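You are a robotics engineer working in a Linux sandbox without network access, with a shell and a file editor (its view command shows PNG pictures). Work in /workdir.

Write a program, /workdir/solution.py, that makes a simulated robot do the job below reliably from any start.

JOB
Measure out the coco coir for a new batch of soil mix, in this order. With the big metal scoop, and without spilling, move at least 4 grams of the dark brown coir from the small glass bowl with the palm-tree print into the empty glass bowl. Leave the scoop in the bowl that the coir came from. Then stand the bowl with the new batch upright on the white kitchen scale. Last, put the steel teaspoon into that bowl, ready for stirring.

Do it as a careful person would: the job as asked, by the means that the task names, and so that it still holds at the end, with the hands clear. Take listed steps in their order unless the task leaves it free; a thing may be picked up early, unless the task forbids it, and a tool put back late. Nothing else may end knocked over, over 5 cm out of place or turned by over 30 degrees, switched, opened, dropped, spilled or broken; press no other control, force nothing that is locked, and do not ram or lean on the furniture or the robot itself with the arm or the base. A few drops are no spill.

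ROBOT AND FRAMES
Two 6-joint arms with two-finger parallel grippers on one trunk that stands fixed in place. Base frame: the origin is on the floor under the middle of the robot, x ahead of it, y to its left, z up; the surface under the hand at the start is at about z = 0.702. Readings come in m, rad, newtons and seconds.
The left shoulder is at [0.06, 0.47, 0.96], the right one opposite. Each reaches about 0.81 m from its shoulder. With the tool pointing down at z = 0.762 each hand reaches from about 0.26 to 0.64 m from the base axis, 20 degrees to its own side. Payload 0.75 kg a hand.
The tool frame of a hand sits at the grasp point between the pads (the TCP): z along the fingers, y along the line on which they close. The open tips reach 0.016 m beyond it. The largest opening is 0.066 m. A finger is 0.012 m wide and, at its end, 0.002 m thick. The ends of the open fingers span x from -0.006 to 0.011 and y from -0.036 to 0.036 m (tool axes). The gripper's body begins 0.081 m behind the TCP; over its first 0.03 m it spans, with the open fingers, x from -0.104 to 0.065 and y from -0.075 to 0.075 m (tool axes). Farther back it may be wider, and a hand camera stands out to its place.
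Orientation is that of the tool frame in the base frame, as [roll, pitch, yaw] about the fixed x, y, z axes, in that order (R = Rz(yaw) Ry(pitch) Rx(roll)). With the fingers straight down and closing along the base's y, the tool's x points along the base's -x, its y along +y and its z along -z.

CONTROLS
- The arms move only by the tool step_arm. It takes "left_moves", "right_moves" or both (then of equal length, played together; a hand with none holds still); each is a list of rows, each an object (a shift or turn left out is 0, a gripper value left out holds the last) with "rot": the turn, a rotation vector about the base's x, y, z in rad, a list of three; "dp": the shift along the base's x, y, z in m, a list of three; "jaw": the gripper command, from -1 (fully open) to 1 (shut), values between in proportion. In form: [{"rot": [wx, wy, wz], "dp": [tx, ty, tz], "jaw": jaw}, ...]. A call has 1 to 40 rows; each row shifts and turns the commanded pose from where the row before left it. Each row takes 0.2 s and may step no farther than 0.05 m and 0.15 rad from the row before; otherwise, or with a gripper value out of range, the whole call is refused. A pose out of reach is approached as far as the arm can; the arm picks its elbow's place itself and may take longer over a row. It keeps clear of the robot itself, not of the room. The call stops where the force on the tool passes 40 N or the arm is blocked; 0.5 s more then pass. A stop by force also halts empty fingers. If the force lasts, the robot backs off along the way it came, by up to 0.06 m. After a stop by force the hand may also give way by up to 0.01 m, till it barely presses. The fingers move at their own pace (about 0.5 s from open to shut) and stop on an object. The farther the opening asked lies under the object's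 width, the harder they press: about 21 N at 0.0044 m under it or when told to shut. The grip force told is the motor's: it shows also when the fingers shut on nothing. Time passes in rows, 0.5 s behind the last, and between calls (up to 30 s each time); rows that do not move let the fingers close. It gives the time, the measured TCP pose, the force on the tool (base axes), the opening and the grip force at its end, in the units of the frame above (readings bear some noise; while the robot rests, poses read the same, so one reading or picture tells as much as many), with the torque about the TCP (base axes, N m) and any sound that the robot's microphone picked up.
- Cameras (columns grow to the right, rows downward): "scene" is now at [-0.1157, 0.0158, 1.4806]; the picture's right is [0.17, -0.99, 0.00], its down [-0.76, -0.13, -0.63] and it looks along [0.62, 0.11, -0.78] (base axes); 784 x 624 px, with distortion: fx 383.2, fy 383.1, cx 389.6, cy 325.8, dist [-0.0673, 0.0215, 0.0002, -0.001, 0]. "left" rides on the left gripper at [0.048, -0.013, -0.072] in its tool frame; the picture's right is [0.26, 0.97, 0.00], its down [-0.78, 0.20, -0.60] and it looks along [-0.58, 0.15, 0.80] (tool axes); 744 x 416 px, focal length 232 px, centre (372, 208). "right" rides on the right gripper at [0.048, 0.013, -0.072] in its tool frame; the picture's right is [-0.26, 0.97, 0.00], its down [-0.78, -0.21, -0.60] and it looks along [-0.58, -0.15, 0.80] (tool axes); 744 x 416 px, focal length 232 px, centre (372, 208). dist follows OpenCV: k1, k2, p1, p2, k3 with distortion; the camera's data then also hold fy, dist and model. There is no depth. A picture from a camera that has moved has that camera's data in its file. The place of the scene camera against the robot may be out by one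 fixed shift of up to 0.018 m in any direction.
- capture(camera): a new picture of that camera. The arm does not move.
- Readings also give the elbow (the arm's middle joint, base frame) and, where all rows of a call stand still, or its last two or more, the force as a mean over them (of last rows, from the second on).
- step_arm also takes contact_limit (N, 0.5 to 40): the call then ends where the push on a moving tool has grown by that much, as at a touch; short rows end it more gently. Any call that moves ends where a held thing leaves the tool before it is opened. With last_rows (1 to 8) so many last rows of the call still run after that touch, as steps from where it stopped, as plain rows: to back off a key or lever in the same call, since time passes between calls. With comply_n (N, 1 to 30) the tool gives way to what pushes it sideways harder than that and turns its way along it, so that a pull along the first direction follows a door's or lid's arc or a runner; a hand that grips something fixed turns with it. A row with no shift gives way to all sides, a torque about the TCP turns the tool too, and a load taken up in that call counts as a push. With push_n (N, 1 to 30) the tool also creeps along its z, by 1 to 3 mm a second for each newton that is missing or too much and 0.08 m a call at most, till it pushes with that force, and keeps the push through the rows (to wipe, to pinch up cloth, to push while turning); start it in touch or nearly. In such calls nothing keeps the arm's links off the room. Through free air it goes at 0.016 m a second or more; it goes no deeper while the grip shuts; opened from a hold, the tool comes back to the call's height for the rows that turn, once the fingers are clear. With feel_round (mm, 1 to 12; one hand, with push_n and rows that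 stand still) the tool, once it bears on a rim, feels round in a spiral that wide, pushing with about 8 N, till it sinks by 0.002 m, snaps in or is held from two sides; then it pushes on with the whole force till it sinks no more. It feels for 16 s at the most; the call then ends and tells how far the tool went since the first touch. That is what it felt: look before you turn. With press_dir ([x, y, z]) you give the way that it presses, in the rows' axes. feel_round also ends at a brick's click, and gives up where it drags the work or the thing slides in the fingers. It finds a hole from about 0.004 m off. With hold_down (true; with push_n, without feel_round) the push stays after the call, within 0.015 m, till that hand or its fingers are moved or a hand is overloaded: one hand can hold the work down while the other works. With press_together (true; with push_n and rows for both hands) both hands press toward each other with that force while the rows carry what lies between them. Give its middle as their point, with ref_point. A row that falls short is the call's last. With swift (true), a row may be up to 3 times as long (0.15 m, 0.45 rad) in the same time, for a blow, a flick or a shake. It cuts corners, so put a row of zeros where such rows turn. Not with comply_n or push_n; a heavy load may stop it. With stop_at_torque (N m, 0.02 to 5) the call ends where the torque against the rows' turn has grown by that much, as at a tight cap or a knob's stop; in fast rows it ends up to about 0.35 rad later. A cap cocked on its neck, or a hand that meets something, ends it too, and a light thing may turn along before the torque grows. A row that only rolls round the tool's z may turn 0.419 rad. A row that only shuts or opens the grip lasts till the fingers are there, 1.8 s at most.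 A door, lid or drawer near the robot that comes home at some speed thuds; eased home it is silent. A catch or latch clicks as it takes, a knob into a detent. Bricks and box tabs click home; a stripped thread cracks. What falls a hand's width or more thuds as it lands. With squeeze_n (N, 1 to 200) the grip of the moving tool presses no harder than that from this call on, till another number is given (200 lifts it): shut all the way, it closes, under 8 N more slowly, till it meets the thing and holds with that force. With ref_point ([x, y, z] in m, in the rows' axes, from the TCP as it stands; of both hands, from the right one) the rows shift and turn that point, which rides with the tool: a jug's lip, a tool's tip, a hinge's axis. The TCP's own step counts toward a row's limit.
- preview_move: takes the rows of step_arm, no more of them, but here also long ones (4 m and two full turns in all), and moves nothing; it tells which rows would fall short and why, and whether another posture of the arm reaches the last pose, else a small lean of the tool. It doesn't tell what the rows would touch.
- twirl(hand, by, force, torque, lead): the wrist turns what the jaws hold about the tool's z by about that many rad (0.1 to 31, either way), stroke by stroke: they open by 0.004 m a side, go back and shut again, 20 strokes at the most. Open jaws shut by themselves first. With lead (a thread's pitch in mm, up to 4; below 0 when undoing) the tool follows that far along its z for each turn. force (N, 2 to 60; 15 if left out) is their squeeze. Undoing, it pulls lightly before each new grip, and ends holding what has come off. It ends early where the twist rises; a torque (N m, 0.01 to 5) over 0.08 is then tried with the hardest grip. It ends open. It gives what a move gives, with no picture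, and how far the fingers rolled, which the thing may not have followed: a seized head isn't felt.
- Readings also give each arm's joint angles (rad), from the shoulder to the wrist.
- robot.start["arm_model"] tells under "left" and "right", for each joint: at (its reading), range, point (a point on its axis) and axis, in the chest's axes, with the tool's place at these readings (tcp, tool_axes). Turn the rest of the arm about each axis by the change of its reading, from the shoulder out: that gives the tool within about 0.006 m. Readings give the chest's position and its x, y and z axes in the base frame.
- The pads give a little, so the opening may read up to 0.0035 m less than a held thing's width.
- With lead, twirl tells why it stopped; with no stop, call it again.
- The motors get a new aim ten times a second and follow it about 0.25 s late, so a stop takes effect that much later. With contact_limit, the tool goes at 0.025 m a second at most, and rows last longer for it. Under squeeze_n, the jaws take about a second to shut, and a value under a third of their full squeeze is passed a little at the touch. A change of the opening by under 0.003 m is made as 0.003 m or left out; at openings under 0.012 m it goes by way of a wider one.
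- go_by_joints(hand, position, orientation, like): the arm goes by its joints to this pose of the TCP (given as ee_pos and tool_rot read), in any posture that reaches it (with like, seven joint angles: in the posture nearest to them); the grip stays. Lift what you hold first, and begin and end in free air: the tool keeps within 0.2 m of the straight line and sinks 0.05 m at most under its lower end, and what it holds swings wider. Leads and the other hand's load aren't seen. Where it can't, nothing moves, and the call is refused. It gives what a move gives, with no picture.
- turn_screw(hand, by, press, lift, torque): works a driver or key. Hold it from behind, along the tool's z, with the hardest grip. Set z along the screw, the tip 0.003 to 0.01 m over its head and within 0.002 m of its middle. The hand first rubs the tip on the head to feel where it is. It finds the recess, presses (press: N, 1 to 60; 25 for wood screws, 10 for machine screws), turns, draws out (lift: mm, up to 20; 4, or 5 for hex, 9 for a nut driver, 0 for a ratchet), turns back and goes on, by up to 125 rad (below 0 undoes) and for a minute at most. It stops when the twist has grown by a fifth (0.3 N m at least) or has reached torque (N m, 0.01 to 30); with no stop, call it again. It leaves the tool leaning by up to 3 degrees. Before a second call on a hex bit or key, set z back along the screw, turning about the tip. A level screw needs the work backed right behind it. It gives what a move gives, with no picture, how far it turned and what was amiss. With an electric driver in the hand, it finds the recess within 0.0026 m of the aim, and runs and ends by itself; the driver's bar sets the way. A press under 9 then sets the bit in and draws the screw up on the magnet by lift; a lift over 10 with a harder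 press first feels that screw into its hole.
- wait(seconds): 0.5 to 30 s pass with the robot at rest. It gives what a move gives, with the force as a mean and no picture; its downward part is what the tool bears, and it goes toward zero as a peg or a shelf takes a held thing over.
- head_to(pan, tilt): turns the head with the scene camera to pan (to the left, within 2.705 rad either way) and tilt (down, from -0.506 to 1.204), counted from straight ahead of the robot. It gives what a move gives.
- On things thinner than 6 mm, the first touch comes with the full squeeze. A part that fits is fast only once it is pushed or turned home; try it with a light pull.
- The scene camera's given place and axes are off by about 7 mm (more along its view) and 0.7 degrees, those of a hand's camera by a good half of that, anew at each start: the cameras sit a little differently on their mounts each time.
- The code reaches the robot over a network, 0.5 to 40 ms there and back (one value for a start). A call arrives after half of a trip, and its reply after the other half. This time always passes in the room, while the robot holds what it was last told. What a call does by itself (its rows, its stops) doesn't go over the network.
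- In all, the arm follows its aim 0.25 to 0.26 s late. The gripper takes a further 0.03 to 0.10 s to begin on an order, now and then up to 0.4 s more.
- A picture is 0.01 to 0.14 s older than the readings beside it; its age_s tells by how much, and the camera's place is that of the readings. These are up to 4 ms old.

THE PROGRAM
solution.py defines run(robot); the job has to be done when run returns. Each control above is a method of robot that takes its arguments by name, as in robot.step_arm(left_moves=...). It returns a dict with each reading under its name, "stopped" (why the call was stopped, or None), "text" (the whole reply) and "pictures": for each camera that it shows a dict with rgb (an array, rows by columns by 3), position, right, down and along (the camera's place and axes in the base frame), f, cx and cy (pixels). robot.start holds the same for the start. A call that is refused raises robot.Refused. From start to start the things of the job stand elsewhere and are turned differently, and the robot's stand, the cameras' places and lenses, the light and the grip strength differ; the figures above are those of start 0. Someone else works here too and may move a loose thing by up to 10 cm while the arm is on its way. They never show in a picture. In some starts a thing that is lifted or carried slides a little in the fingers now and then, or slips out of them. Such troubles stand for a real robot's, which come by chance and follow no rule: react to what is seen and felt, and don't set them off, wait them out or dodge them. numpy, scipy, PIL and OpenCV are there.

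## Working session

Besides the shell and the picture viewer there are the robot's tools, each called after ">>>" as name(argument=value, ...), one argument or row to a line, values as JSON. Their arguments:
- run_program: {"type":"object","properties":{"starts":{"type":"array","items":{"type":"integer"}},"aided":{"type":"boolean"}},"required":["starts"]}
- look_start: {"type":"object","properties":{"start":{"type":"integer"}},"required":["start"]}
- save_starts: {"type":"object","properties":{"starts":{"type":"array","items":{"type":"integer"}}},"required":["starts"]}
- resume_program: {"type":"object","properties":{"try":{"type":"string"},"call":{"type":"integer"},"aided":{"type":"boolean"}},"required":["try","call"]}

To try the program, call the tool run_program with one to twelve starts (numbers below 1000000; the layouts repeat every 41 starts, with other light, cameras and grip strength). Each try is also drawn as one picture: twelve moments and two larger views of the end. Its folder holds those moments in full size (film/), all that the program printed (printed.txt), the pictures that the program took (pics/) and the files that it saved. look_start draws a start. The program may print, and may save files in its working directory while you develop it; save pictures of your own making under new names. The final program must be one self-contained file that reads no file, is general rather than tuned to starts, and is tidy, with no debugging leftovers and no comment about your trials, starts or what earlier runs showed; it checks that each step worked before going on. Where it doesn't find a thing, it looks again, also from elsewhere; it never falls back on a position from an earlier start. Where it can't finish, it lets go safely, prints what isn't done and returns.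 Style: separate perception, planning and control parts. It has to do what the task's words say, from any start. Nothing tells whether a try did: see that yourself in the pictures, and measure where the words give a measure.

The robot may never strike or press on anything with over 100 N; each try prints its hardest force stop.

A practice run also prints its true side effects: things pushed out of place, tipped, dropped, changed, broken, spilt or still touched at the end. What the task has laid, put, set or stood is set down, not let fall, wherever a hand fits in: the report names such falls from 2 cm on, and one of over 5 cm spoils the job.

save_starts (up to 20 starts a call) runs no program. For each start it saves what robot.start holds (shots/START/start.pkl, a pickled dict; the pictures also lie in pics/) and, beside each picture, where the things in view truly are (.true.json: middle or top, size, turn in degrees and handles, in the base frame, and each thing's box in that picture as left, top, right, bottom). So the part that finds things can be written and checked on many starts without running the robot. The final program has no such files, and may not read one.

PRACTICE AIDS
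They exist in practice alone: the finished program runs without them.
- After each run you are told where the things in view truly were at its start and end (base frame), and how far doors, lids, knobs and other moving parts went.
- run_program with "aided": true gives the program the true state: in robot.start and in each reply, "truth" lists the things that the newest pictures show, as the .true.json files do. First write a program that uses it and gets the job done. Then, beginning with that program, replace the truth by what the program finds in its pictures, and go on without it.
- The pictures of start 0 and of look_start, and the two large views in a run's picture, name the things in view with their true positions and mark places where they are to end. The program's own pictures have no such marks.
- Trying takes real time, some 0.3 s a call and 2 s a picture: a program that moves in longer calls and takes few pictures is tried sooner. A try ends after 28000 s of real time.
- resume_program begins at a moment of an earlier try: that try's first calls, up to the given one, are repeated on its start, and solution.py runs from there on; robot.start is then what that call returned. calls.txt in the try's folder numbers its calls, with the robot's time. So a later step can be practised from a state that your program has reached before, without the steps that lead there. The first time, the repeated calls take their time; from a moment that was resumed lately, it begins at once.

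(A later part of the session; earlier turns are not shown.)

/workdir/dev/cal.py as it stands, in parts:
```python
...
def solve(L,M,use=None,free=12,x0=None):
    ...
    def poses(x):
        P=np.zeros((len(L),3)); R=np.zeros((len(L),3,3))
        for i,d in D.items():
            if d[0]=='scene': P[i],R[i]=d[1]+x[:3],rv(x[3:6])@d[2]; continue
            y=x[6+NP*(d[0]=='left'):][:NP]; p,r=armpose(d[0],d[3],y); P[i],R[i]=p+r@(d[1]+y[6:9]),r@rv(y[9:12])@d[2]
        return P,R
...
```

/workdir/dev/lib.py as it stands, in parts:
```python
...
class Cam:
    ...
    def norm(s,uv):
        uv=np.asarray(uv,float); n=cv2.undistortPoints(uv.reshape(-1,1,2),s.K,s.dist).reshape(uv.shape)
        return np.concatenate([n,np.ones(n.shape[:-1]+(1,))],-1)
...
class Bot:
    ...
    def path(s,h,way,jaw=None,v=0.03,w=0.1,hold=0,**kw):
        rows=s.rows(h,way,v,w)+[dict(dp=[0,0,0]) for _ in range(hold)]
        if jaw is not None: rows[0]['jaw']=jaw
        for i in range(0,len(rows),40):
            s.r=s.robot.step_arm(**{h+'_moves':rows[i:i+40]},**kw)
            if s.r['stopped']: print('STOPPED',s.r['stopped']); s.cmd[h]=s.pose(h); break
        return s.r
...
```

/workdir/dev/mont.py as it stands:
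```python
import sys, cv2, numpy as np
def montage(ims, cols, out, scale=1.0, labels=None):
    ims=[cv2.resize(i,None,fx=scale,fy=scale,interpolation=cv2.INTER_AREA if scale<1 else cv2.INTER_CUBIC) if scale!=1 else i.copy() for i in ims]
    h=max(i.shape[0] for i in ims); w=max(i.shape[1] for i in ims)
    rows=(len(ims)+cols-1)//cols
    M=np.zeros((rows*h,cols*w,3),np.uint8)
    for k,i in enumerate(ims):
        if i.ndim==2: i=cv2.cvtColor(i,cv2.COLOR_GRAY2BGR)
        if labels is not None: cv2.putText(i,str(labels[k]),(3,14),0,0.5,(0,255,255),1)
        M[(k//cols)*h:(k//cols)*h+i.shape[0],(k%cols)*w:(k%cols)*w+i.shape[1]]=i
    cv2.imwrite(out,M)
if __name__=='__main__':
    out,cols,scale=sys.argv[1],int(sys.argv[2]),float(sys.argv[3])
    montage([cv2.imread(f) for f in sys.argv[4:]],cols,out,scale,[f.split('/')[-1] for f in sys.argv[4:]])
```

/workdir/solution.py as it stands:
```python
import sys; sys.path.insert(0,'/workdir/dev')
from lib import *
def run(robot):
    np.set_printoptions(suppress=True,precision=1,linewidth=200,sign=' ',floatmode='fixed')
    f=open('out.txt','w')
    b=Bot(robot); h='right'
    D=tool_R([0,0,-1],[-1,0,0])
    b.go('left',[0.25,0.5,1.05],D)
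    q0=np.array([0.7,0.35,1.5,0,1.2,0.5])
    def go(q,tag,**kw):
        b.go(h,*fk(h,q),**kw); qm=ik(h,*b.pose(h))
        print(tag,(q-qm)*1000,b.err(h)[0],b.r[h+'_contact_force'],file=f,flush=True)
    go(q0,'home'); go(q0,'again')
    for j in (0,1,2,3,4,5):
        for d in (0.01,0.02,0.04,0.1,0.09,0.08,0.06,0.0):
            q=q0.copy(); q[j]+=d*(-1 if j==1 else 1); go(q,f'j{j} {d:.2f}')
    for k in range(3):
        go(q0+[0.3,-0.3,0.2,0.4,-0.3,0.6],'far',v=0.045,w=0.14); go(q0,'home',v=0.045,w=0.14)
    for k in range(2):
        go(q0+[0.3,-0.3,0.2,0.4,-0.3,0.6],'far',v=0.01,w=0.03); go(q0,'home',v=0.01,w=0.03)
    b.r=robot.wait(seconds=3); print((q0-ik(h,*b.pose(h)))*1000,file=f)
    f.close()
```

```bash
mkdir -p /workdir/src; cd /workdir; cat > src/10_geometry.py <<'E'
"""Measure out coco coir: scoop it into the empty bowl, leave the scoop in the
coir bowl, stand the new batch on the scale and put the teaspoon into it.

Parts: geometry, control, perception, planning, and the job that ties them together.
All lengths are in metres, all angles in radians, all poses in the base frame.
"""
import cv2
import numpy as np
from scipy.spatial.transform import Rotation

cv2.setNumThreads(1)

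# =============================================================================
# Geometry
# =============================================================================

TABLE = 0.702
UP = np.array([0.0, 0.0, 1.0])
SIDES = ("right", "left")


class Trouble(Exception):
    """A step that could not be done."""


def unit(v):
    v = np.asarray(v, float)
    return v / np.linalg.norm(v, axis=-1, keepdims=True)


def wrap(angle):
    return (angle + np.pi) % (2 * np.pi) - np.pi


def heading(angle):
    return np.array([np.cos(angle), np.sin(angle), 0.0])


def bearing(v):
    return np.arctan2(v[1], v[0])


def rot_x(a):
    c, s = np.cos(a), np.sin(a)
    return np.array([[1, 0, 0], [0, c, -s], [0, s, c]])


def rot_y(a):
    c, s = np.cos(a), np.sin(a)
    return np.array([[c, 0, s], [0, 1, 0], [-s, 0, c]])


def rot_z(a):
    c, s = np.cos(a), np.sin(a)
    return np.array([[c, -s, 0], [s, c, 0], [0, 0, 1]])


def rot_exp(w):
    return cv2.Rodrigues(np.asarray(w, float))[0]


def rot_log(R):
    return Rotation.from_matrix(R).as_rotvec()


class Pose:
    """A rigid transform: a position and a rotation matrix."""

    def __init__(self, p=(0, 0, 0), R=np.eye(3)):
        self.p = np.array(p, float)
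        self.R = np.array(R, float)

    def __matmul__(self, other):
        return Pose(self.p + self.R @ other.p, self.R @ other.R)

    def inv(self):
        return Pose(-self.R.T @ self.p, self.R.T)

    def apply(self, points):
        return np.asarray(points, float) @ self.R.T + self.p

    def shifted(self, shift):
        return Pose(self.p + shift, self.R)

    def nudged(self, change):
        """Shifted by change[:3] and turned by change[3:], both in its own axes."""
        return self @ Pose(change[:3], rot_exp(change[3:]))

    def toward(self, other, share):
        turn = rot_exp(share * rot_log(other.R @ self.R.T))
        return Pose(self.p + share * (other.p - self.p), turn @ self.R)

    def gap(self, other):
        """Distance and angle to another pose."""
        return np.linalg.norm(other.p - self.p), np.linalg.norm(rot_log(other.R @ self.R.T))


def in_steps(poses, step=0.01, turn=0.06):
    """The poses, with more put between them so that neighbours lie close."""
    dense = [poses[0]]
    for a, b in zip(poses, poses[1:]):
        distance, angle = a.gap(b)
        n = int(max(distance / step, angle / turn)) + 1
        dense += [a.toward(b, (k + 1) / n) for k in range(n)]
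    return dense


class Kinematics:
    """One arm's six joints, from the shoulder out."""

    UPPER, FORE, HAND, CRANK = 0.3059, 0.3, 0.1997, 0.1974

    def __init__(self, side, start):
        model = start["arm_model"][side]
        limits = np.delete(np.array(model["range"]), 2, axis=0)
        self.low, self.high = limits.T
        self.shoulder = np.array(start["chest position"]) + model["point"][1]
        self.sign = 1 if side == "right" else -1

    def links(self, q):
        """The elbow's place, the wrist's place and the tool's pose."""
        waist = rot_z(self.sign * q[0])
        fore = waist @ rot_y(q[1] + q[2])
        R = fore @ rot_z(self.sign * q[3]) @ rot_y(q[4]) @ rot_z(self.sign * q[5])
        elbow = self.shoulder + (waist @ rot_y(q[1] + self.CRANK))[:, 2] * self.UPPER
        wrist = elbow + fore[:, 2] * self.FORE
        return elbow, wrist, Pose(wrist + R[:, 2] * self.HAND, R)

    def forward(self, q):
        return self.links(q)[2]

    def inverse(self, tool):
        """Joint angles with the elbow up and the wrist bent down, or None."""
        d = tool.p - tool.R[:, 2] * self.HAND - self.shoulder
        span = np.linalg.norm(d)
        if not 0.02 < span < self.UPPER + self.FORE - 1e-4:
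            return None
        rise = np.arctan2(np.hypot(d[0], d[1]), d[2])
        upper = rise - np.arccos((self.UPPER**2 + span**2 - self.FORE**2) / (2 * self.UPPER * span))
        fore = rise + np.arccos((self.FORE**2 + span**2 - self.UPPER**2) / (2 * self.FORE * span))
        M = (rot_z(bearing(d)) @ rot_y(fore)).T @ tool.R
        return np.array([self.sign * bearing(d), upper - self.CRANK, fore - upper + self.CRANK,
                         self.sign * np.arctan2(M[1, 2], M[0, 2]),
                         np.arccos(np.clip(M[2, 2], -1, 1)),
                         self.sign * np.arctan2(M[2, 1], -M[2, 0])])


class View:
    """A picture with its camera's pose and lens."""

    def __init__(self, picture, name):
        self.name = name
        self.rgb = picture["rgb"]
        u, _, vt = np.linalg.svd(np.column_stack([picture[k] for k in ("right", "down", "along")]))
        self.pose = Pose(picture["position"], u @ vt)
        self.lens = np.array([[picture["f"], 0, picture["cx"] - 0.5],
                              [0, picture.get("fy", picture["f"]), picture["cy"] - 0.5], [0, 0, 1]])
        self.dist = np.array(picture.get("dist", np.zeros(5)), float)
        self.joints = None
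        self.mount = None
        self.free = np.ones(self.rgb.shape[:2], bool)
        self.cache = {}

    def project(self, points):
        """Pixels of the points; far outside the picture for those behind the camera."""
        c = (np.asarray(points, float) - self.pose.p) @ self.pose.R
        depth = np.maximum(c[..., 2], 1e-4)
        x, y = c[..., 0] / depth, c[..., 1] / depth
        if self.dist.any():
            k1, k2, p1, p2, k3 = self.dist
            r2 = np.minimum(x * x + y * y, 3.0)
            gain = 1 + r2 * (k1 + r2 * (k2 + r2 * k3))
            x, y = (x * gain + 2 * p1 * x * y + p2 * (r2 + 2 * x * x),
                    y * gain + p1 * (r2 + 2 * y * y) + 2 * p2 * x * y)
        pixels = np.stack([x, y], -1) * np.diag(self.lens)[:2] + self.lens[:2, 2]
        return np.where(c[..., 2:] > 1e-3, np.clip(pixels, -1e4, 1e4), -1e4)

    def rays(self, pixels):
        """Unit directions of the pixels in the camera's own axes."""
        flat = cv2.undistortPoints(np.asarray(pixels, float).reshape(-1, 1, 2), self.lens, self.dist)
        return unit(np.c_[flat[:, 0], np.ones(len(flat))])

    def sample(self, image, points):
        """The image's values where the points appear; zero outside it."""
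        pixels = self.project(points).astype(np.float32)
        grid = pixels.reshape(-1, pixels.shape[-2], 2)
        values = cv2.remap(image, grid[..., 0], grid[..., 1], cv2.INTER_LINEAR)
        return values.reshape(pixels.shape[:-1] + image.shape[2:])


class Grid:
    """A rectangle of the table seen from above: rows run along x, columns along y."""

    def __init__(self, x0, x1, y0, y1, cell):
        self.origin, self.cell = np.array([x0, y0]), cell
        self.x, self.y = np.meshgrid(np.arange(x0, x1, cell), np.arange(y0, y1, cell), indexing="ij")

    def points(self, z):
        return np.stack([self.x, self.y, np.full_like(self.x, z)], -1)

    def place(self, index):
        return self.origin + np.asarray(index) * self.cell

E
cat > src/20_control.py <<'E'

# =============================================================================
# Control
# =============================================================================

PARKED = np.array([-0.15, -0.35, 1.9, 0.0, 1.5, 0.0])
FULL_OPENING = 0.066


class Arm:
    """Moves one arm along paths of true joint angles.

    The true angles are the read ones plus offsets that calibration finds. Friction
    makes each joint trail its command, so the command leads by that much.
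    """

    PLAY = np.array([0.003, 0.017, 0.009, 0.004, 0.006, 0.004])

    def __init__(self, rig, side):
        self.rig, self.side = rig, side
        self.kin = Kinematics(side, rig.reading)
        self.offsets = np.zeros(6)
        self.base_error = np.zeros(3)
        self.mount_error = np.zeros(6)
        self.anchor()

    def read(self, name):
        return self.rig.reading[f"{self.side}_{name}"]

    def read_pose(self):
        return Pose(self.read("ee_pos"), Rotation.from_euler("xyz", self.read("tool_rot")).as_matrix())

    def read_joints(self):
        q = self.kin.inverse(self.read_pose())
        return np.delete(self.read("joint angles"), 2) if q is None else q

    def joints(self):
        return self.read_joints() + self.offsets

    def forward(self, q):
        return self.kin.forward(q).shifted(self.base_error)

    def pose(self):
        return self.forward(self.joints())

    def inverse(self, tool):
        return self.kin.inverse(tool.shifted(-self.base_error))

    def room(self, q):
        """How far the joints are from their ends, from a straight elbow and a straight wrist."""
        if q is None:
            return -1.0
        read = q - self.offsets
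        return min((read - self.kin.low).min(), (self.kin.high - read).min(), read[2] - 0.35, read[4] - 0.15)

    def opening(self):
        return self.read("opening")

    def anchor(self):
        """Take the present reading for the commanded pose."""
        self.aim = self.read_pose()
        self.goal = self.read_joints()
        self.way = np.zeros(6)
        self.trim = np.zeros(6)

    def _rows_to(self, read_goal):
        self.way = np.clip(self.way + (read_goal - self.goal) / 0.004, -1, 1)
        self.goal = read_goal
        aim = self.kin.forward(read_goal + self.trim + self.way * self.PLAY)
        distance, angle = self.aim.gap(aim)
        n = int(max(distance / 0.048, angle / 0.145)) + 1
        row = {"dp": ((aim.p - self.aim.p) / n).tolist(), "rot": (rot_log(aim.R @ self.aim.R.T) / n).tolist()}
        self.aim = aim
        return [dict(row) for _ in range(n)]

    def _send(self, rows, **options):
        for k in range(0, len(rows), 40):
            self.rig.reading = self.rig.robot.step_arm(**{f"{self.side}_moves": rows[k:k + 40]}, **options)
            if self.rig.reading["stopped"]:
                self.anchor()
                return False
        return True

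    def follow(self, path, **options):
        """Play the joint angles, one set to a row. False if the move was stopped."""
        return self._send([row for q in path for row in self._rows_to(q - self.offsets)], **options)

    def glide(self, path, speed=0.035, turn=0.12):
        """Go straight in joint space from each set of joint angles to the next."""
        dense, here = [], self.goal + self.offsets
        for q in path:
            distance = self.forward(here).gap(self.forward(q))[0]
            n = int(max(distance / speed, np.abs(q - here).max() / turn)) + 1
            dense += [here + (q - here) * (k + 1) / n for k in range(n)]
            here = q
        return self.follow(dense)

    def settle(self, tolerance=0.0015, tries=3):
        """Trim the command until the tool rests where it is wanted; in free air only."""
        for _ in range(tries):
            distance, angle = self.read_pose().gap(self.kin.forward(self.goal))
            if distance < tolerance and angle < 8 * tolerance:
                break
            error = self.goal - self.read_joints()
            backward = (error * self.way < 0) & (np.abs(error) > 0.002)
            self.way = np.where(backward, np.sign(error), self.way)
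            self.trim = np.clip(self.trim + np.where(backward, 0.5, 0.9) * error, -0.04, 0.04)
            if not self._send(self._rows_to(self.goal)):
                return False
        return True

    def grip(self, width, **options):
        """Move the fingers to an opening; zero shuts them on whatever lies between."""
        jaw = float(np.clip(1 - 2 * width / FULL_OPENING, -1, 1))
        return self._send([{"jaw": jaw}, {"jaw": jaw}], **options)


class Rig:
    """The robot's two arms and three cameras."""

    def __init__(self, robot):
        self.robot = robot
        self.reading = robot.start
        self.arms = {side: Arm(self, side) for side in SIDES}
        self.scene_error = np.zeros(6)

    def aim_head(self, pan, tilt):
        self.reading = self.robot.head_to(pan=pan, tilt=tilt)

    def look(self, name):
        """A new picture, with the camera's pose as calibration has it."""
        if name in SIDES:
            self.reading = self.robot.wait(seconds=0.5)
        view = View(self.robot.capture(camera=name)["pictures"][name], name)
        view.mount = view.pose
        if name in SIDES:
            view.joints = self.arms[name].read_joints()
            view.mount = self.arms[name].kin.forward(view.joints).inv() @ view.pose
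        self.place_camera(view)
        return view

    def place_camera(self, view):
        if view.name in SIDES:
            arm = self.arms[view.name]
            view.pose = arm.forward(view.joints + arm.offsets).nudged(arm.mount_error) @ view.mount
        else:
            view.pose = view.mount.nudged(self.scene_error)

E
cat > src/30_calibration.py <<'E'

# =============================================================================
# Perception: calibration
# =============================================================================

SURVEY_POSTURES = np.array([
    [-0.1, 0.1, 1.9, 0.5, 1.1, -1.8],
    [0.3, -0.5, 2.6, 0.9, 0.7, -0.7],
    [0.4, 0.5, 1.2, -0.2, 1.9, -0.2],
    [0.7, 0.7, 1.1, 0.7, 1.4, 0.2],
    [1.1, 0.7, 1.0, -0.6, 1.4, 1.2],
    [0.9, 0.7, 1.0, 0.0, 1.0, -1.5],
    [1.4, 0.1, 1.8, -0.7, 1.6, -1.5],
    [0.9, 0.0, 1.6, 0.0, 1.7, 0.6],
])


def finger_mask(views):
    """Pixels of one hand's camera that its open fingers cover: dark in nearly every picture."""
    brightness = np.array([v.rgb.max(-1) for v in views], np.float32)
    brightness /= np.percentile(brightness, 90, axis=(1, 2), keepdims=True)
    dark = (np.percentile(brightness, 75, axis=0) < 0.5).astype(np.uint8)
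    dark = cv2.morphologyEx(dark, cv2.MORPH_CLOSE, np.ones((15, 15)))
    return cv2.dilate(dark, np.ones((9, 9))) > 0


def find_features(view):
    """Rays and descriptors of features: in the picture itself, and in its plan of the table."""
    sift = cv2.SIFT_create(1200, contrastThreshold=0.015)
    grey = cv2.createCLAHE(2.0, (6, 6)).apply(cv2.cvtColor(view.rgb, cv2.COLOR_RGB2GRAY))
    free = view.free.astype(np.uint8)
    grid = Grid(0.14, 0.8, -0.6, 0.55, 0.0013)
    plan = view.sample(grey, grid.points(TABLE))
    plan_free = cv2.erode(view.sample(free, grid.points(TABLE)), np.ones((9, 9)))
    sets = []
    for image, mask in ((grey, free), (plan, plan_free)):
        keys, descriptors = sift.detectAndCompute(image, mask)
        if len(keys) < 3:
            sets.append(None)
            continue
        pixels = np.array([key.pt for key in keys]) - 0.25
        if image is plan:
            pixels = view.project(np.c_[grid.place(pixels[:, ::-1]), np.full(len(keys), TABLE)])
        sets.append((view.rays(pixels), np.sqrt(descriptors / descriptors.sum(1, keepdims=True))))
    return sets


def match_features(views):
    """Pairs of rays that show the same point: the two views' numbers, then the two rays."""
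    features = [find_features(view) for view in views]
    matches = []
    for i in range(len(views)):
        for j in range(i):
            for first, second in zip(features[i], features[j]):
                if first is None or second is None:
                    continue
                likeness = first[1] @ second[1].T
                rows, best = np.arange(len(likeness)), likeness.argmax(1)
                top, mutual = likeness[rows, best], likeness.argmax(0)[best] == rows
                likeness[rows, best] = -1
                good = mutual & (1 - top < 0.6 * (1 - likeness.max(1)))
                if good.sum() >= 5:
                    matches.append((np.full(good.sum(), i), np.full(good.sum(), j),
                                    first[0][good], second[0][best[good]]))
    if not matches:
        raise Trouble("the cameras show nothing to calibrate the arms by")
    return [np.concatenate(column) for column in zip(*matches)]


def calibrate(rig, views):
    """Find the joints' offsets and the cameras' true places, so that all views agree.

    Matched rays have to meet, and most of them on the table. Returns, for each camera,
    the number of matches that agree in the end.
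    """
    i, j, ray_i, ray_j = match_features(views)
    arm_spread = [0.03, 0.015, 0.015, 0.06, 0.03, 0.06] + [0.002] * 3 + [0.005] * 3 + [0.004] * 3
    spread = np.array([0.015] * 3 + [0.012] * 3 + arm_spread * 2)

    def misfit(x):
        rig.scene_error = x[:6]
        for side, part in zip(SIDES, x[6:].reshape(2, -1)):
            arm = rig.arms[side]
            arm.offsets, arm.base_error, arm.mount_error = part[:6], part[6:9], part[9:]
        for view in views:
            rig.place_camera(view)
        p, R = np.array([v.pose.p for v in views]), np.array([v.pose.R for v in views])
        a, b = np.einsum("nij,nj->ni", R[i], ray_i), np.einsum("nij,nj->ni", R[j], ray_j)
        base = p[j] - p[i]
        normal_a, normal_b = np.cross(base, a), np.cross(base, b)
        skew = (normal_a * b).sum(1) / np.sqrt((normal_a**2 + normal_b**2).sum(1))
        reach_a = (TABLE - p[i, 2:]) / np.minimum(a[:, 2:], -0.05)
        reach_b = (TABLE - p[j, 2:]) / np.minimum(b[:, 2:], -0.05)
        apart = (a * reach_a - b * reach_b - base)[:, :2] / np.hypot(reach_a, reach_b)
        return np.c_[skew, apart] * 232

    x = np.zeros(len(spread))
    for scale in (40, 30, 20, 12, 8, 5, 3, 2, 1.5, 1, 1, 0.7, 0.5, 0.5, 0.5):
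        r = misfit(x)
        slope = np.stack([(misfit(x + 1e-5 * e) - r).ravel() / 1e-5 for e in np.eye(len(x))], 1)
        meeting = 1 / (1 + (r[:, 0] / scale)**2)**2
        on_table = 0.3 / (1 + (r[:, 1]**2 + r[:, 2]**2) / (1.5 * scale)**2)**2
        weight = np.c_[meeting, on_table, on_table].ravel() * 0.3 / scale**2
        x = x - np.linalg.solve((slope.T * weight) @ slope + np.diag(spread**-2),
                                slope.T @ (weight * r.ravel()) + x / spread**2)
    agree = np.linalg.norm(misfit(x), axis=1) < 1.5
    names = np.array([view.name for view in views])
    return {name: int((agree & ((names[i] == name) | (names[j] == name))).sum()) for name in SIDES + ("scene",)}

E
cat > dev/harness.py <<'E'

# ---------------- dev harness ----------------
import pickle as _pk, time as _time
np.set_printoptions(suppress=True,precision=3,linewidth=200)
_F=open('out.txt','w') if __name__!='sol' else None
def P(*a): print(*a,file=_F,flush=True)
class Spy:
    def __init__(s,robot):
        s._r=robot; s.start=robot.start; s.Refused=robot.Refused; s.calls=[]; s.truth={}; s.n=0
        s._take(robot.start)
    def _take(s,r):
        for t in r.get('truth') or []: s.truth[t['name']]=t
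    def __getattr__(s,name):
        f=getattr(s._r,name)
        def g(**kw):
            r=f(**kw); s._take(r); s.n+=1
            s.calls.append((name,kw,{k:v for k,v in r.items() if k not in('pictures','text')}))
            if r.get('stopped'): P('STOPPED',s.n,r['stopped'])
            return r
        return g
VIEWS=[]
_look=Rig.look
def _spy_look(self,name,*a,**k):
    v=_look(self,name,*a,**k); v.n=self.robot.n; v.truth=dict(self.robot.truth); v.tools={s:(a.pose(),a.opening()) for s,a in self.arms.items()}; VIEWS.append(v); return v
Rig.look=_spy_look
def dump(robot):
    def pack(v):
        d={k:x for k,x in v.__dict__.items() if k not in('cache','pose','mount','tools')}
        d['pose']=(v.pose.p,v.pose.R); d['mount']=(v.mount.p,v.mount.R); d['tools']={s:(t.p,t.R,o) for s,(t,o) in v.tools.items()}
        d['rgb']=cv2.imencode('.png',v.rgb)[1]; d['free']=np.packbits(v.free); return d
    _pk.dump(dict(views=[pack(v) for v in VIEWS],calls=robot.calls,start={k:v for k,v in robot.start.items() if k!='pictures'}),open('log.pkl','wb'))
def load(run):
    D=_pk.load(open(f'/workdir/runs/{run}/log.pkl','rb')); out=[]
    for d in D['views']:
        v=View.__new__(View); v.__dict__.update(d); v.pose=Pose(*d['pose']); v.mount=Pose(*d['mount']); v.cache={}
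        v.rgb=cv2.imdecode(d['rgb'],1); v.free=np.unpackbits(d['free'])[:v.rgb[...,0].size].reshape(v.rgb.shape[:2])>0
        v.tools={s:(Pose(t[0],t[1]),t[2]) for s,t in d['tools'].items()}; out.append(v)
    return out,D
E
cat > dev/build.sh <<'E'
#!/bin/bash
# build.sh [experiment file]  -> solution.py ; also dev/sol.py for offline use
cd /workdir
cat src/*.py dev/harness.py > dev/sol.py
if [ -n "$1" ]; then cat src/*.py dev/harness.py "$@" > solution.py; else cat src/*.py > solution.py; fi
python3 -m py_compile solution.py
E
chmod +x dev/build.sh
cat > dev/common.py <<'E'

def survey(rig):
    for a in rig.arms.values(): a.glide([PARKED],0.045,0.14)
    rig.aim_head(0.0,0.85)
    views=[rig.look('scene')]
    for side,a in rig.arms.items():
        own=[]
        for q in SURVEY_POSTURES:
            a.glide([q],0.045,0.14); own.append(rig.look(side))
        a.glide([PARKED],0.045,0.14)
        m=~finger_mask(own); a.free=m
        for v in own: v.free=m
        views+=own
    t=_time.time(); n=calibrate(rig,views); P('cal',n,round(_time.time()-t,1),rig.scene_error)
    for a in rig.arms.values(): P(np.degrees(a.offsets),a.base_error*1000,a.mount_error[:3]*1000,np.degrees(a.mount_error[3:]))
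    return views
def cart(a,poses,step=0.02,turn=0.1):
    qs=[a.inverse(p) for p in in_steps([a.forward(a.goal+a.offsets)]+poses,step,turn)[1:]]
    assert min(a.room(q) for q in qs)>0,[a.room(q) for q in qs]
    return a.follow(qs)
def err(a): 
    w=a.forward(a.goal+a.offsets); h=a.pose(); return np.round((h.p-w.p)*1000,1),np.round(np.degrees(rot_log(h.R@w.R.T)),1)
def tool_axes(z,x):
    z=unit(z); x=unit(np.array(x,float)-z*(np.array(x)@z)); return np.column_stack([x,np.cross(z,x),z])
def look_at(a,target,direction,dist,roll_ref):
    """tool pose whose camera sees target in the clear part of the picture"""
    ray=unit([-0.2,-0.13*a.kin.sign,1.0]); cam=np.array([0.048,0.013*a.kin.sign,-0.072])
    R=tool_axes(direction,roll_ref)@tool_axes(ray,[1,0,0]).T
    return Pose(np.array(target)-unit(direction)*dist-R@cam,R)
def run(robot):
    robot=Spy(robot)
    try: experiment(robot)
    finally: dump(robot)
E
cat > dev/e1.py <<'E'
def experiment(robot):
    rig=Rig(robot); survey(rig); a=rig.arms['right']; L=rig.arms['left']
    s=robot.truth['flour scoop']; back=heading(np.radians(s['yaw'])); g=np.array(s['handles'][0])
    best=None
    for gam in np.radians([60,75,90]):
      for sx in (1,-1):
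        z=-back*np.cos(gam)-UP*np.sin(gam); T=Pose(g,tool_axes(z,sx*back)); q=a.inverse(T); P(gam,sx,q,a.room(q))
        if a.room(q)>0.1 and best is None: best=T
    T=best
    a.glide([a.inverse(T.shifted(UP*0.15))]); P(err(a))
    cart(a,[T.shifted(UP*0.05)]); P(err(a)); a.settle(); P('settled',err(a),a.trim); rig.look('right')
    cart(a,[T],0.012); P(err(a)); a.settle(); P('settled',err(a),a.trim); rig.look('right')
    a.grip(0); P('open',a.opening(),a.read('gripper_force')); rig.look('right'); P(robot.truth['flour scoop'])
    cart(a,[T.shifted(UP*0.18)]); rig.look('right'); P(robot.truth['flour scoop'],a.pose().p)
    rel=Pose(s['centre'],rot_z(np.radians(s['yaw']))).inv()@T
    c=np.array([0.36,-0.05,0.88])
    S=Pose(c,rot_z(np.radians(180+20)))
    a.glide([a.inverse(S@rel)]); a.settle(); rig.look('scene'); P(robot.truth['flour scoop'],err(a))
    for d,up in (([0.3,-1,0.0],UP),([0.3,-1,-0.5],UP),([0.2,-0.6,-1],UP),([-0.5,-1,-0.6],UP)):
        q=L.inverse(look_at(L,c,d,0.2,up)); P(q,L.room(q))
        if L.room(q)>0: L.glide([q]); rig.look('left'); P(robot.truth['flour scoop'])
E
dev/build.sh dev/common.py dev/e1.py
```

```text
(no output)
```

>>> run_program(
  starts=[3],
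  aided=true,
)

```text
start 3: the program ran to its end; ended at 147 s after 90 calls; force stops 0; side effects: scoop is still touched; picture: runs/007_start3/film.png
truly, at the start (base frame, m): flour scoop middle [0.33, -0.227, 0.723], turned -124.0 degrees; small palm-print bowl middle [0.51, -0.12, 0.738], turned -90.0 degrees; medium palm-print bowl middle [0.42, 0.05, 0.742], turned -90.0 degrees; kitchen scale pan top [0.388, 0.24, 0.72], turned -90.0 degrees; teaspoon middle [0.606, 0.088, 0.709], turned 127.0 degrees; kitchen scale tare button middle [0.284, 0.185, 0.721], slid to -0.0 (shut 0.0, open 0.002); kitchen scale middle [0.37, 0.24, 0.711], turned -90.0 degrees; small nursery pot middle [0.545, -0.32, 0.744], turned -90.0 degrees
truly, at the end (base frame, m): flour scoop middle [0.358, -0.05, 0.88], turned -159.0 degrees; small palm-print bowl middle [0.51, -0.12, 0.738], turned -90.0 degrees; medium palm-print bowl middle [0.42, 0.05, 0.742], turned -90.0 degrees; kitchen scale pan top [0.388, 0.24, 0.72], turned -90.0 degrees; teaspoon middle [0.606, 0.088, 0.709], turned 127.0 degrees; kitchen scale tare button middle [0.284, 0.185, 0.721], slid to -0.0 (shut 0.0, open 0.002); kitchen scale middle [0.37, 0.24, 0.711], turned -90.0 degrees; small nursery pot middle [0.545, -0.32, 0.744], turned -90.0 degrees; small flamingo bowl middle [0.66, 0.295, 0.738], turned -35.0 degrees; plain glass tumbler middle [0.565, 0.425, 0.745], turned -20.0 degrees
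truly, parts that move: kitchen scale tare button slides from 0 (shut) to 2 (open) mm: -0 at the start, -0 to -0 on the way, -0 at the end
```

```bash
cd /workdir; cat $(ls -d runs/* | tail -1)/out.txt; ls $(ls -d runs/* | tail -1)/pics/*.png | tail -12
```

```text
cal {'right': 1303, 'left': 1096, 'scene': 358} 5.7 [ 0.005 -0.    -0.004 -0.007 -0.013  0.002]
[ 2.154  0.481 -0.322 -6.061 -1.299 -0.482] [-0.335  2.357  0.137] [-2.363 -0.177  4.813] [-0.062 -0.06  -0.002]
[ 0.463  0.289 -0.197 -2.436  0.299 -1.677] [ 0.374 -2.255  1.087] [ 2.956 -3.998 -7.733] [-0.053 -0.097  0.008]
1.0471975511965976 1 [ 0.519  0.474  2.612  2.637  0.474 -3.088] -0.02514944452646173
1.0471975511965976 -1 [0.519 0.474 2.612 2.637 0.474 0.054] 0.3120275226471474
1.3089969389957472 1 [ 0.604  0.415  2.473  1.477  0.095 -1.838] -0.03244940049357256
1.3089969389957472 -1 [0.604 0.415 2.473 1.477 0.095 1.304] -0.03244940049357256
1.5707963267948966 1 [ 0.667  0.451  2.297  0.     0.393 -0.31 ] 0.2660900006211534
1.5707963267948966 -1 [0.667 0.451 2.297 0.    0.393 2.831] 0.21448402805216737
(array([-2.9, -4.2,  2.5]), array([-1.7,  0.9, -0.8]))
(array([-5.3, -4.4,  3.2]), array([-2.1,  0.7,  0.6]))
settled (array([-2.4, -4.3, -1.2]), array([-0.6,  1. , -1.3])) [-0.013  0.034  0.001  0.04   0.04  -0.04 ]
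(array([ 0.5, -7.1, -2. ]), array([-1.3,  0.2, -1.5]))
settled (array([-0.2, -0. ,  0.1]), array([-0.3,  0. , -0.1])) [-0.012  0.032 -0.006 -0.011  0.04  -0.011]
open 0.0182 33.3
{'name': 'flour scoop', 'centre': [0.328, -0.226, 0.723], 'size': [0.219, 0.075, 0.041], 'yaw': -123.0, 'tilt': 1, 'foot_top_z': [0.702, 0.744], 'handles': [[0.293, -0.281, 0.727]]}
{'name': 'flour scoop', 'centre': [0.321, -0.232, 0.89], 'size': [0.219, 0.075, 0.041], 'yaw': -123.0, 'tilt': 4, 'foot_top_z': [0.861, 0.919], 'handles': [[0.286, -0.287, 0.898]]} [ 0.29  -0.289  0.901]
{'name': 'flour scoop', 'centre': [0.359, -0.051, 0.877], 'size': [0.219, 0.075, 0.041], 'yaw': -159.0, 'tilt': 1, 'foot_top_z': [0.856, 0.899], 'handles': [[0.299, -0.075, 0.882]]} (array([-0.5, -1.3,  0.4]), array([-0.3, -0.1, -0.1]))
[0.894 0.873 2.196 2.891 1.694 0.044] 0.12070606375540471
{'name': 'flour scoop', 'centre': [0.358, -0.051, 0.878], 'size': [0.219, 0.075, 0.041], 'yaw': -159.0, 'tilt': 0, 'foot_top_z': [0.856, 0.899], 'handles': [[0.298, -0.075, 0.882]]}
[0.894 0.355 2.34  2.826 0.892 0.106] 0.18573702513741086
{'name': 'flour scoop', 'centre': [0.358, -0.051, 0.878], 'size': [0.219, 0.075, 0.041], 'yaw': -159.0, 'tilt': 0, 'foot_top_z': [0.857, 0.899], 'handles': [[0.298, -0.075, 0.882]]}
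[0.999 0.154 1.908 0.142 0.315 2.826] 0.1594187904060432
{'name': 'flour scoop', 'centre': [0.358, -0.05, 0.879], 'size': [0.219, 0.075, 0.041], 'yaw': -159.0, 'tilt': 0, 'foot_top_z': [0.858, 0.9], 'handles': [[0.297, -0.075, 0.883]]}
[0.505 0.691 1.559 1.444 1.253 0.898] 0.5353097762592
{'name': 'flour scoop', 'centre': [0.358, -0.05, 0.88], 'size': [0.219, 0.075, 0.041], 'yaw': -159.0, 'tilt': 0, 'foot_top_z': [0.859, 0.9], 'handles': [[0.297, -0.075, 0.884]]}
runs/007_start3/pics/057_left.png
runs/007_start3/pics/061_left.png
runs/007_start3/pics/065_left.png
runs/007_start3/pics/074_right.png
runs/007_start3/pics/080_right.png
runs/007_start3/pics/083_right.png
runs/007_start3/pics/087_right.png
runs/007_start3/pics/095_scene.png
runs/007_start3/pics/099_left.png
runs/007_start3/pics/102_left.png
runs/007_start3/pics/106_left.png
runs/007_start3/pics/109_left.png
```

```bash
cd /workdir; R=runs/007_start3/pics; python3 dev/mont.py view/m1.png 2 1 $R/080_right.png $R/087_right.png $R/099_left.png $R/102_left.png $R/106_left.png $R/109_left.png
```

```text
(no output)
```

View /workdir/view/m1.png

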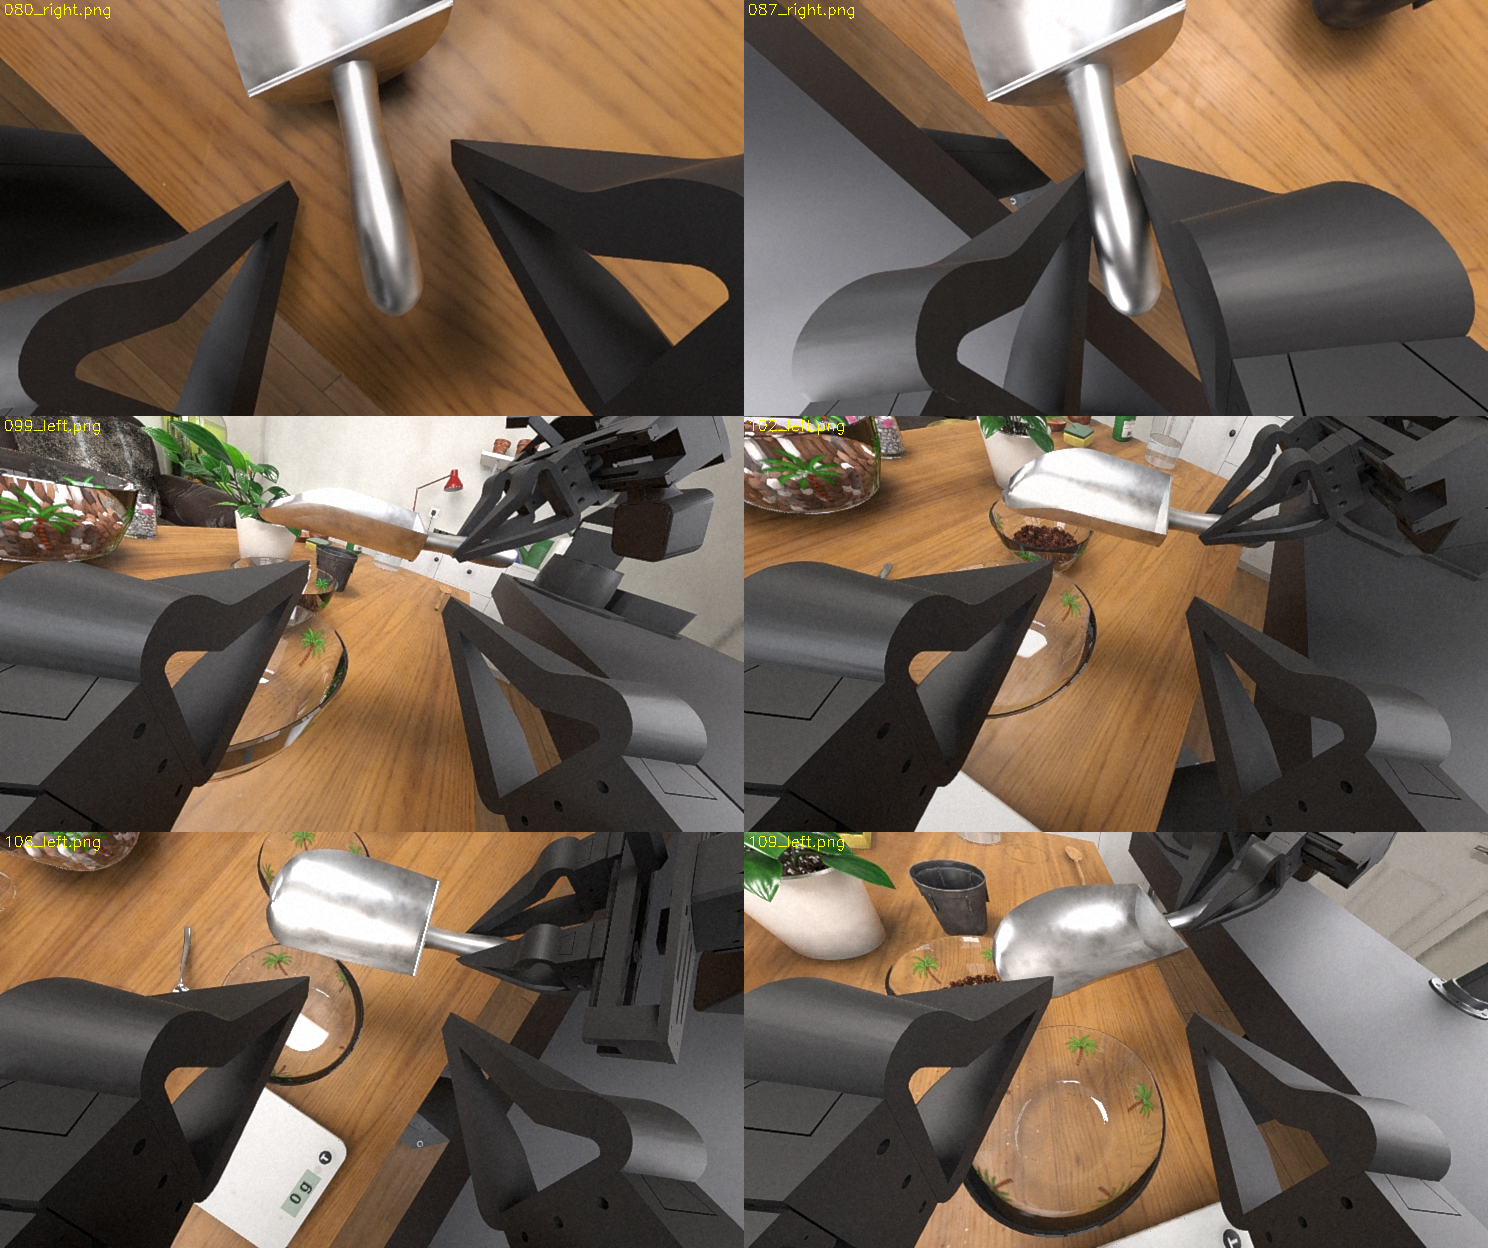

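```bash
cd /workdir; cat > dev/v3.py <<'E'
import sys; sys.path.insert(0,'/workdir/dev')
from sol import *; from mont import montage
V,D=load('007_start3')
def rect(v,S,plane,off,res=0.00035):
    a=np.arange(-0.125,0.125,res); b=np.arange(0.05,-0.05,-res) if plane=='top' else np.arange(0.035,-0.035,-res); A,B=np.meshgrid(a,b)
    X=np.stack([A,B,np.full_like(A,off)],-1) if plane=='top' else np.stack([A,np.full_like(A,off),B],-1)
    im=v.sample(v.rgb,S.apply(X))[...,::-1].copy()
    for x in np.arange(-0.12,0.121,0.02):
        u=int((x+0.125)/res); 
        for y in np.arange(-0.04,0.041,0.01):
            w=int((b[0]-y)/res); cv2.circle(im,(u,w),1,(0,0,255) if abs(x)<1e-6 or abs(y)<1e-6 else (255,0,0),-1)
    return im
def SP(v):
    t=v.truth['flour scoop']; c=np.array(t['centre']); h=np.array(t['handles'][0]); return Pose(c,rot_z(bearing(h-c)))
for v in V[-8:]: print(v.name,SP(v).inv().apply(v.pose.p))
ims=[rect(V[-4],SP(V[-4]),'side',0),rect(V[-4],SP(V[-4]),'side',-0.0375),rect(V[-4],SP(V[-4]),'side',0.0375),rect(V[-3],SP(V[-3]),'side',0.0375),rect(V[-2],SP(V[-2]),'top',0.018),rect(V[-2],SP(V[-2]),'top',0.0),rect(V[-8],SP(V[-8]),'top',0.004),rect(V[-9],SP(V[-9]),'top',0.018)]
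montage(ims,2,'view/m1.png')
E
python3 dev/v3.py
```

```text
right [0.06  0.012 0.086]
right [0.059 0.015 0.086]
right [0.054 0.018 0.091]
scene [ 0.422 -0.219  0.61 ]
left [-0.022 -0.212  0.01 ]
left [-0.018 -0.19   0.092]
left [-0.01  -0.108  0.175]
left [-0.14  -0.121  0.097]
```

View /workdir/view/m1.png

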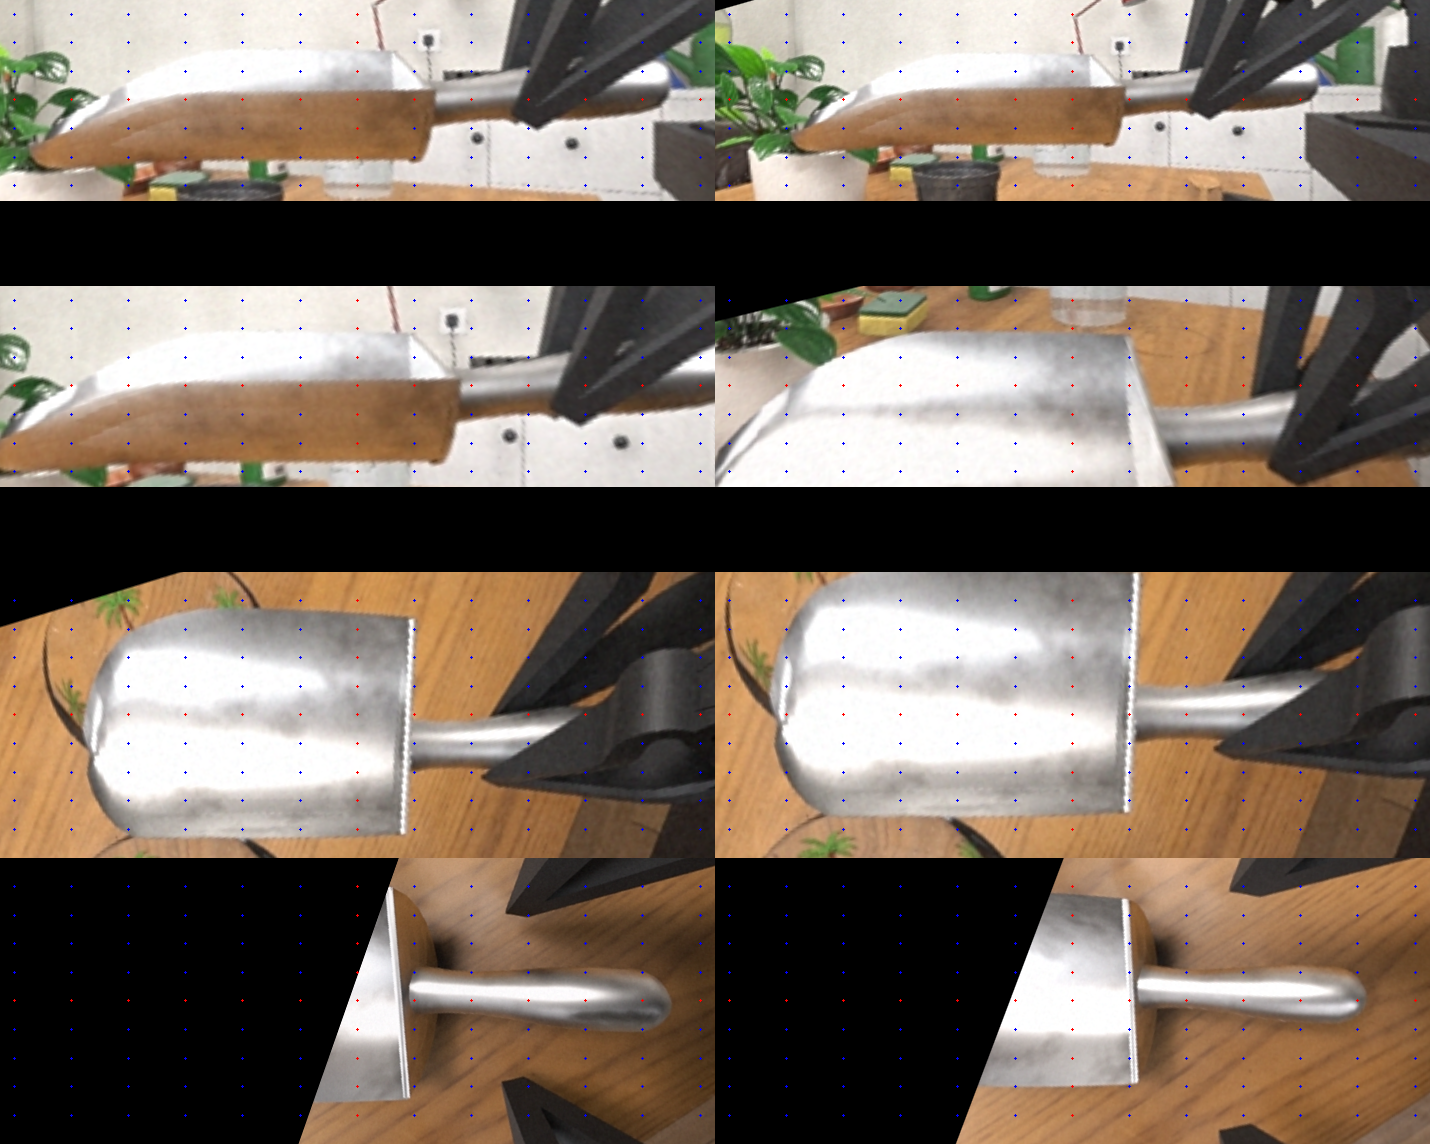

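```bash
cd /workdir; cat > dev/e2.py <<'E'
def experiment(robot):
    rig=Rig(robot); survey(rig); a=rig.arms['right']; L=rig.arms['left']
    T=robot.truth
    def shot(arm,c,az,el,dist):
        d=heading(np.radians(az))*np.cos(np.radians(el))-UP*np.sin(np.radians(el)); best=None
        for ref in (UP,-UP):
            t=look_at(arm,c,d,dist,ref); q=arm.inverse(t)
            low=t.apply([[x,y,z] for x in(-0.104,0.065) for y in(-0.075,0.075) for z in(-0.081,-0.13)]+[[0,0.04,0.016],[0,-0.04,0.016]])[:,2].min()
            P(az,el,ref,q,arm.room(q),low,t.p)
            if arm.room(q)>0 and low>0.73 and best is None: best=q
        if best is not None:
            up=arm.inverse(arm.forward(best).shifted(UP*0.12)); arm.glide([up,best] if up is not None else [best]); v=rig.look(arm.side); arm.glide([up])
    S=np.array(T['small palm-print bowl']['centre']); M=np.array(T['medium palm-print bowl']['centre']); sp=np.array(T['teaspoon']['centre'])
    shot(a,S,50,15,0.22); shot(a,S,45,25,0.2); shot(a,S,45,70,0.2); shot(a,T['flour scoop']['centre'],45,80,0.2)
    a.glide([PARKED])
    shot(L,M,-60,15,0.25); shot(L,M,-60,25,0.22); shot(L,sp,-40,70,0.16); shot(L,sp,-50,30,0.18); shot(L,sp,-20,50,0.17)
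E
dev/build.sh dev/common.py dev/e2.py
```

```text
(no output)
```

>>> run_program(
  starts=[0],
  aided=true,
)

```text
start 0: the program ran to its end; ended at 168 s after 89 calls; force stops 0; side effects: none; picture: runs/008_start0/film.png
truly, at the start (base frame, m): flour scoop middle [0.262, -0.164, 0.723], turned 142.0 degrees; small palm-print bowl middle [0.46, -0.07, 0.738], turned -90.0 degrees; medium palm-print bowl middle [0.37, 0.1, 0.742], turned -90.0 degrees; kitchen scale pan top [0.338, 0.29, 0.72], turned -90.0 degrees; teaspoon middle [0.554, 0.096, 0.709], turned 19.0 degrees; kitchen scale tare button middle [0.234, 0.235, 0.721], slid to -0.0 (shut 0.0, open 0.002); kitchen scale middle [0.32, 0.29, 0.711], turned -90.0 degrees; small nursery pot middle [0.495, -0.27, 0.744], turned -90.0 degrees
truly, at the end (base frame, m): flour scoop middle [0.262, -0.164, 0.723], turned 142.0 degrees; small palm-print bowl middle [0.46, -0.07, 0.738], turned -90.0 degrees; medium palm-print bowl middle [0.37, 0.1, 0.742], turned -90.0 degrees; kitchen scale pan top [0.338, 0.29, 0.72], turned -90.0 degrees; teaspoon middle [0.554, 0.096, 0.709], turned 19.0 degrees; small flamingo bowl middle [0.61, 0.345, 0.738], turned -35.0 degrees; kitchen scale middle [0.32, 0.29, 0.711], turned -90.0 degrees; big palm-print bowl middle [0.8, 0.044, 0.758], turned -90.0 degrees; paper cocktail parasol middle [0.821, 0.269, 0.83], turned -85.0 degrees; kitchen scale tare button middle [0.234, 0.235, 0.721], slid to -0.0 (shut 0.0, open 0.002); spotted paper straw middle [0.842, 0.265, 0.825], turned -88.0 degrees; flamingo stirrer middle [0.838, 0.279, 0.808], turned -89.0 degrees; tall flamingo glass middle [0.829, 0.27, 0.782], turned -90.0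 degrees; flamingo tumbler middle [0.842, 0.203, 0.745], turned -90.0 degrees; potted climbing plant middle [0.69, -0.22, 0.815], turned -90.0 degrees; wooden spoon middle [0.25, -0.55, 0.71], turned -90.0 degrees
truly, parts that move: kitchen scale tare button slides from 0 (shut) to 2 (open) mm: -0 at the start, -0 to -0 on the way, -0 at the end; plant mister bottle trigger turns from 0 (shut) to 20 (open) degrees: -0 at the start, -0 to -0 on the way, -0 at the end
```

```bash
cd /workdir; head -3 $(ls -d runs/* | tail -1)/out.txt; cat > dev/v3.py <<'E'
import sys,glob; sys.path.insert(0,'/workdir/dev')
from sol import *; from mont import montage
V,D=load(sorted(glob.glob('runs/*'))[-1][5:]); V=V[17:]; print([(v.name,v.pose.p.round(3)) for v in V])
def rect(v,c,res=0.0003,w=0.1,h=0.1):
    d=c-v.pose.p; d[2]=0; d=unit(d); r=np.cross(d,UP)
    A,B=np.meshgrid(np.arange(-w,w,res),np.arange(h,-0.01,-res))
    im=v.sample(v.rgb,np.r_[c[:2],TABLE]+A[...,None]*r+B[...,None]*UP)[...,::-1].copy()
    for x in np.arange(-0.09,0.091,0.01):
        for y in np.arange(0,0.091,0.01): cv2.circle(im,(int((x+w)/res),int((h-y)/res)),1,(0,0,255) if abs(x)<1e-6 or abs(y)<1e-6 else (255,0,0),-1)
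    return im
montage([v.rgb[...,::-1] for v in V],2,'view/m1.png')
E
python3 dev/v3.py
```

```text
cal {'right': 876, 'left': 853, 'scene': 192} 6.9 [-0.008  0.01   0.005 -0.003  0.     0.011]
[-0.635 -0.278  0.322 -0.502  0.902  3.308] [ 0.499  1.386 -0.067] [ 2.725 -1.053 -4.039] [-0.143 -0.349  0.015]
[ 1.507  0.288 -1.129 -3.129 -0.899  1.964] [-0.417 -1.525 -4.171] [-7.369  2.114  1.119] [-0.071  0.134 -0.009]
[('right', array([ 0.319, -0.241,  0.795])), ('right', array([ 0.325, -0.208,  0.822])), ('right', array([ 0.408, -0.117,  0.928])), ('right', array([ 0.236, -0.185,  0.933])), ('left', array([0.271, 0.274, 0.84 ])), ('left', array([0.508, 0.136, 0.859])), ('left', array([0.455, 0.219, 0.798])), ('left', array([0.453, 0.139, 0.834]))]
```

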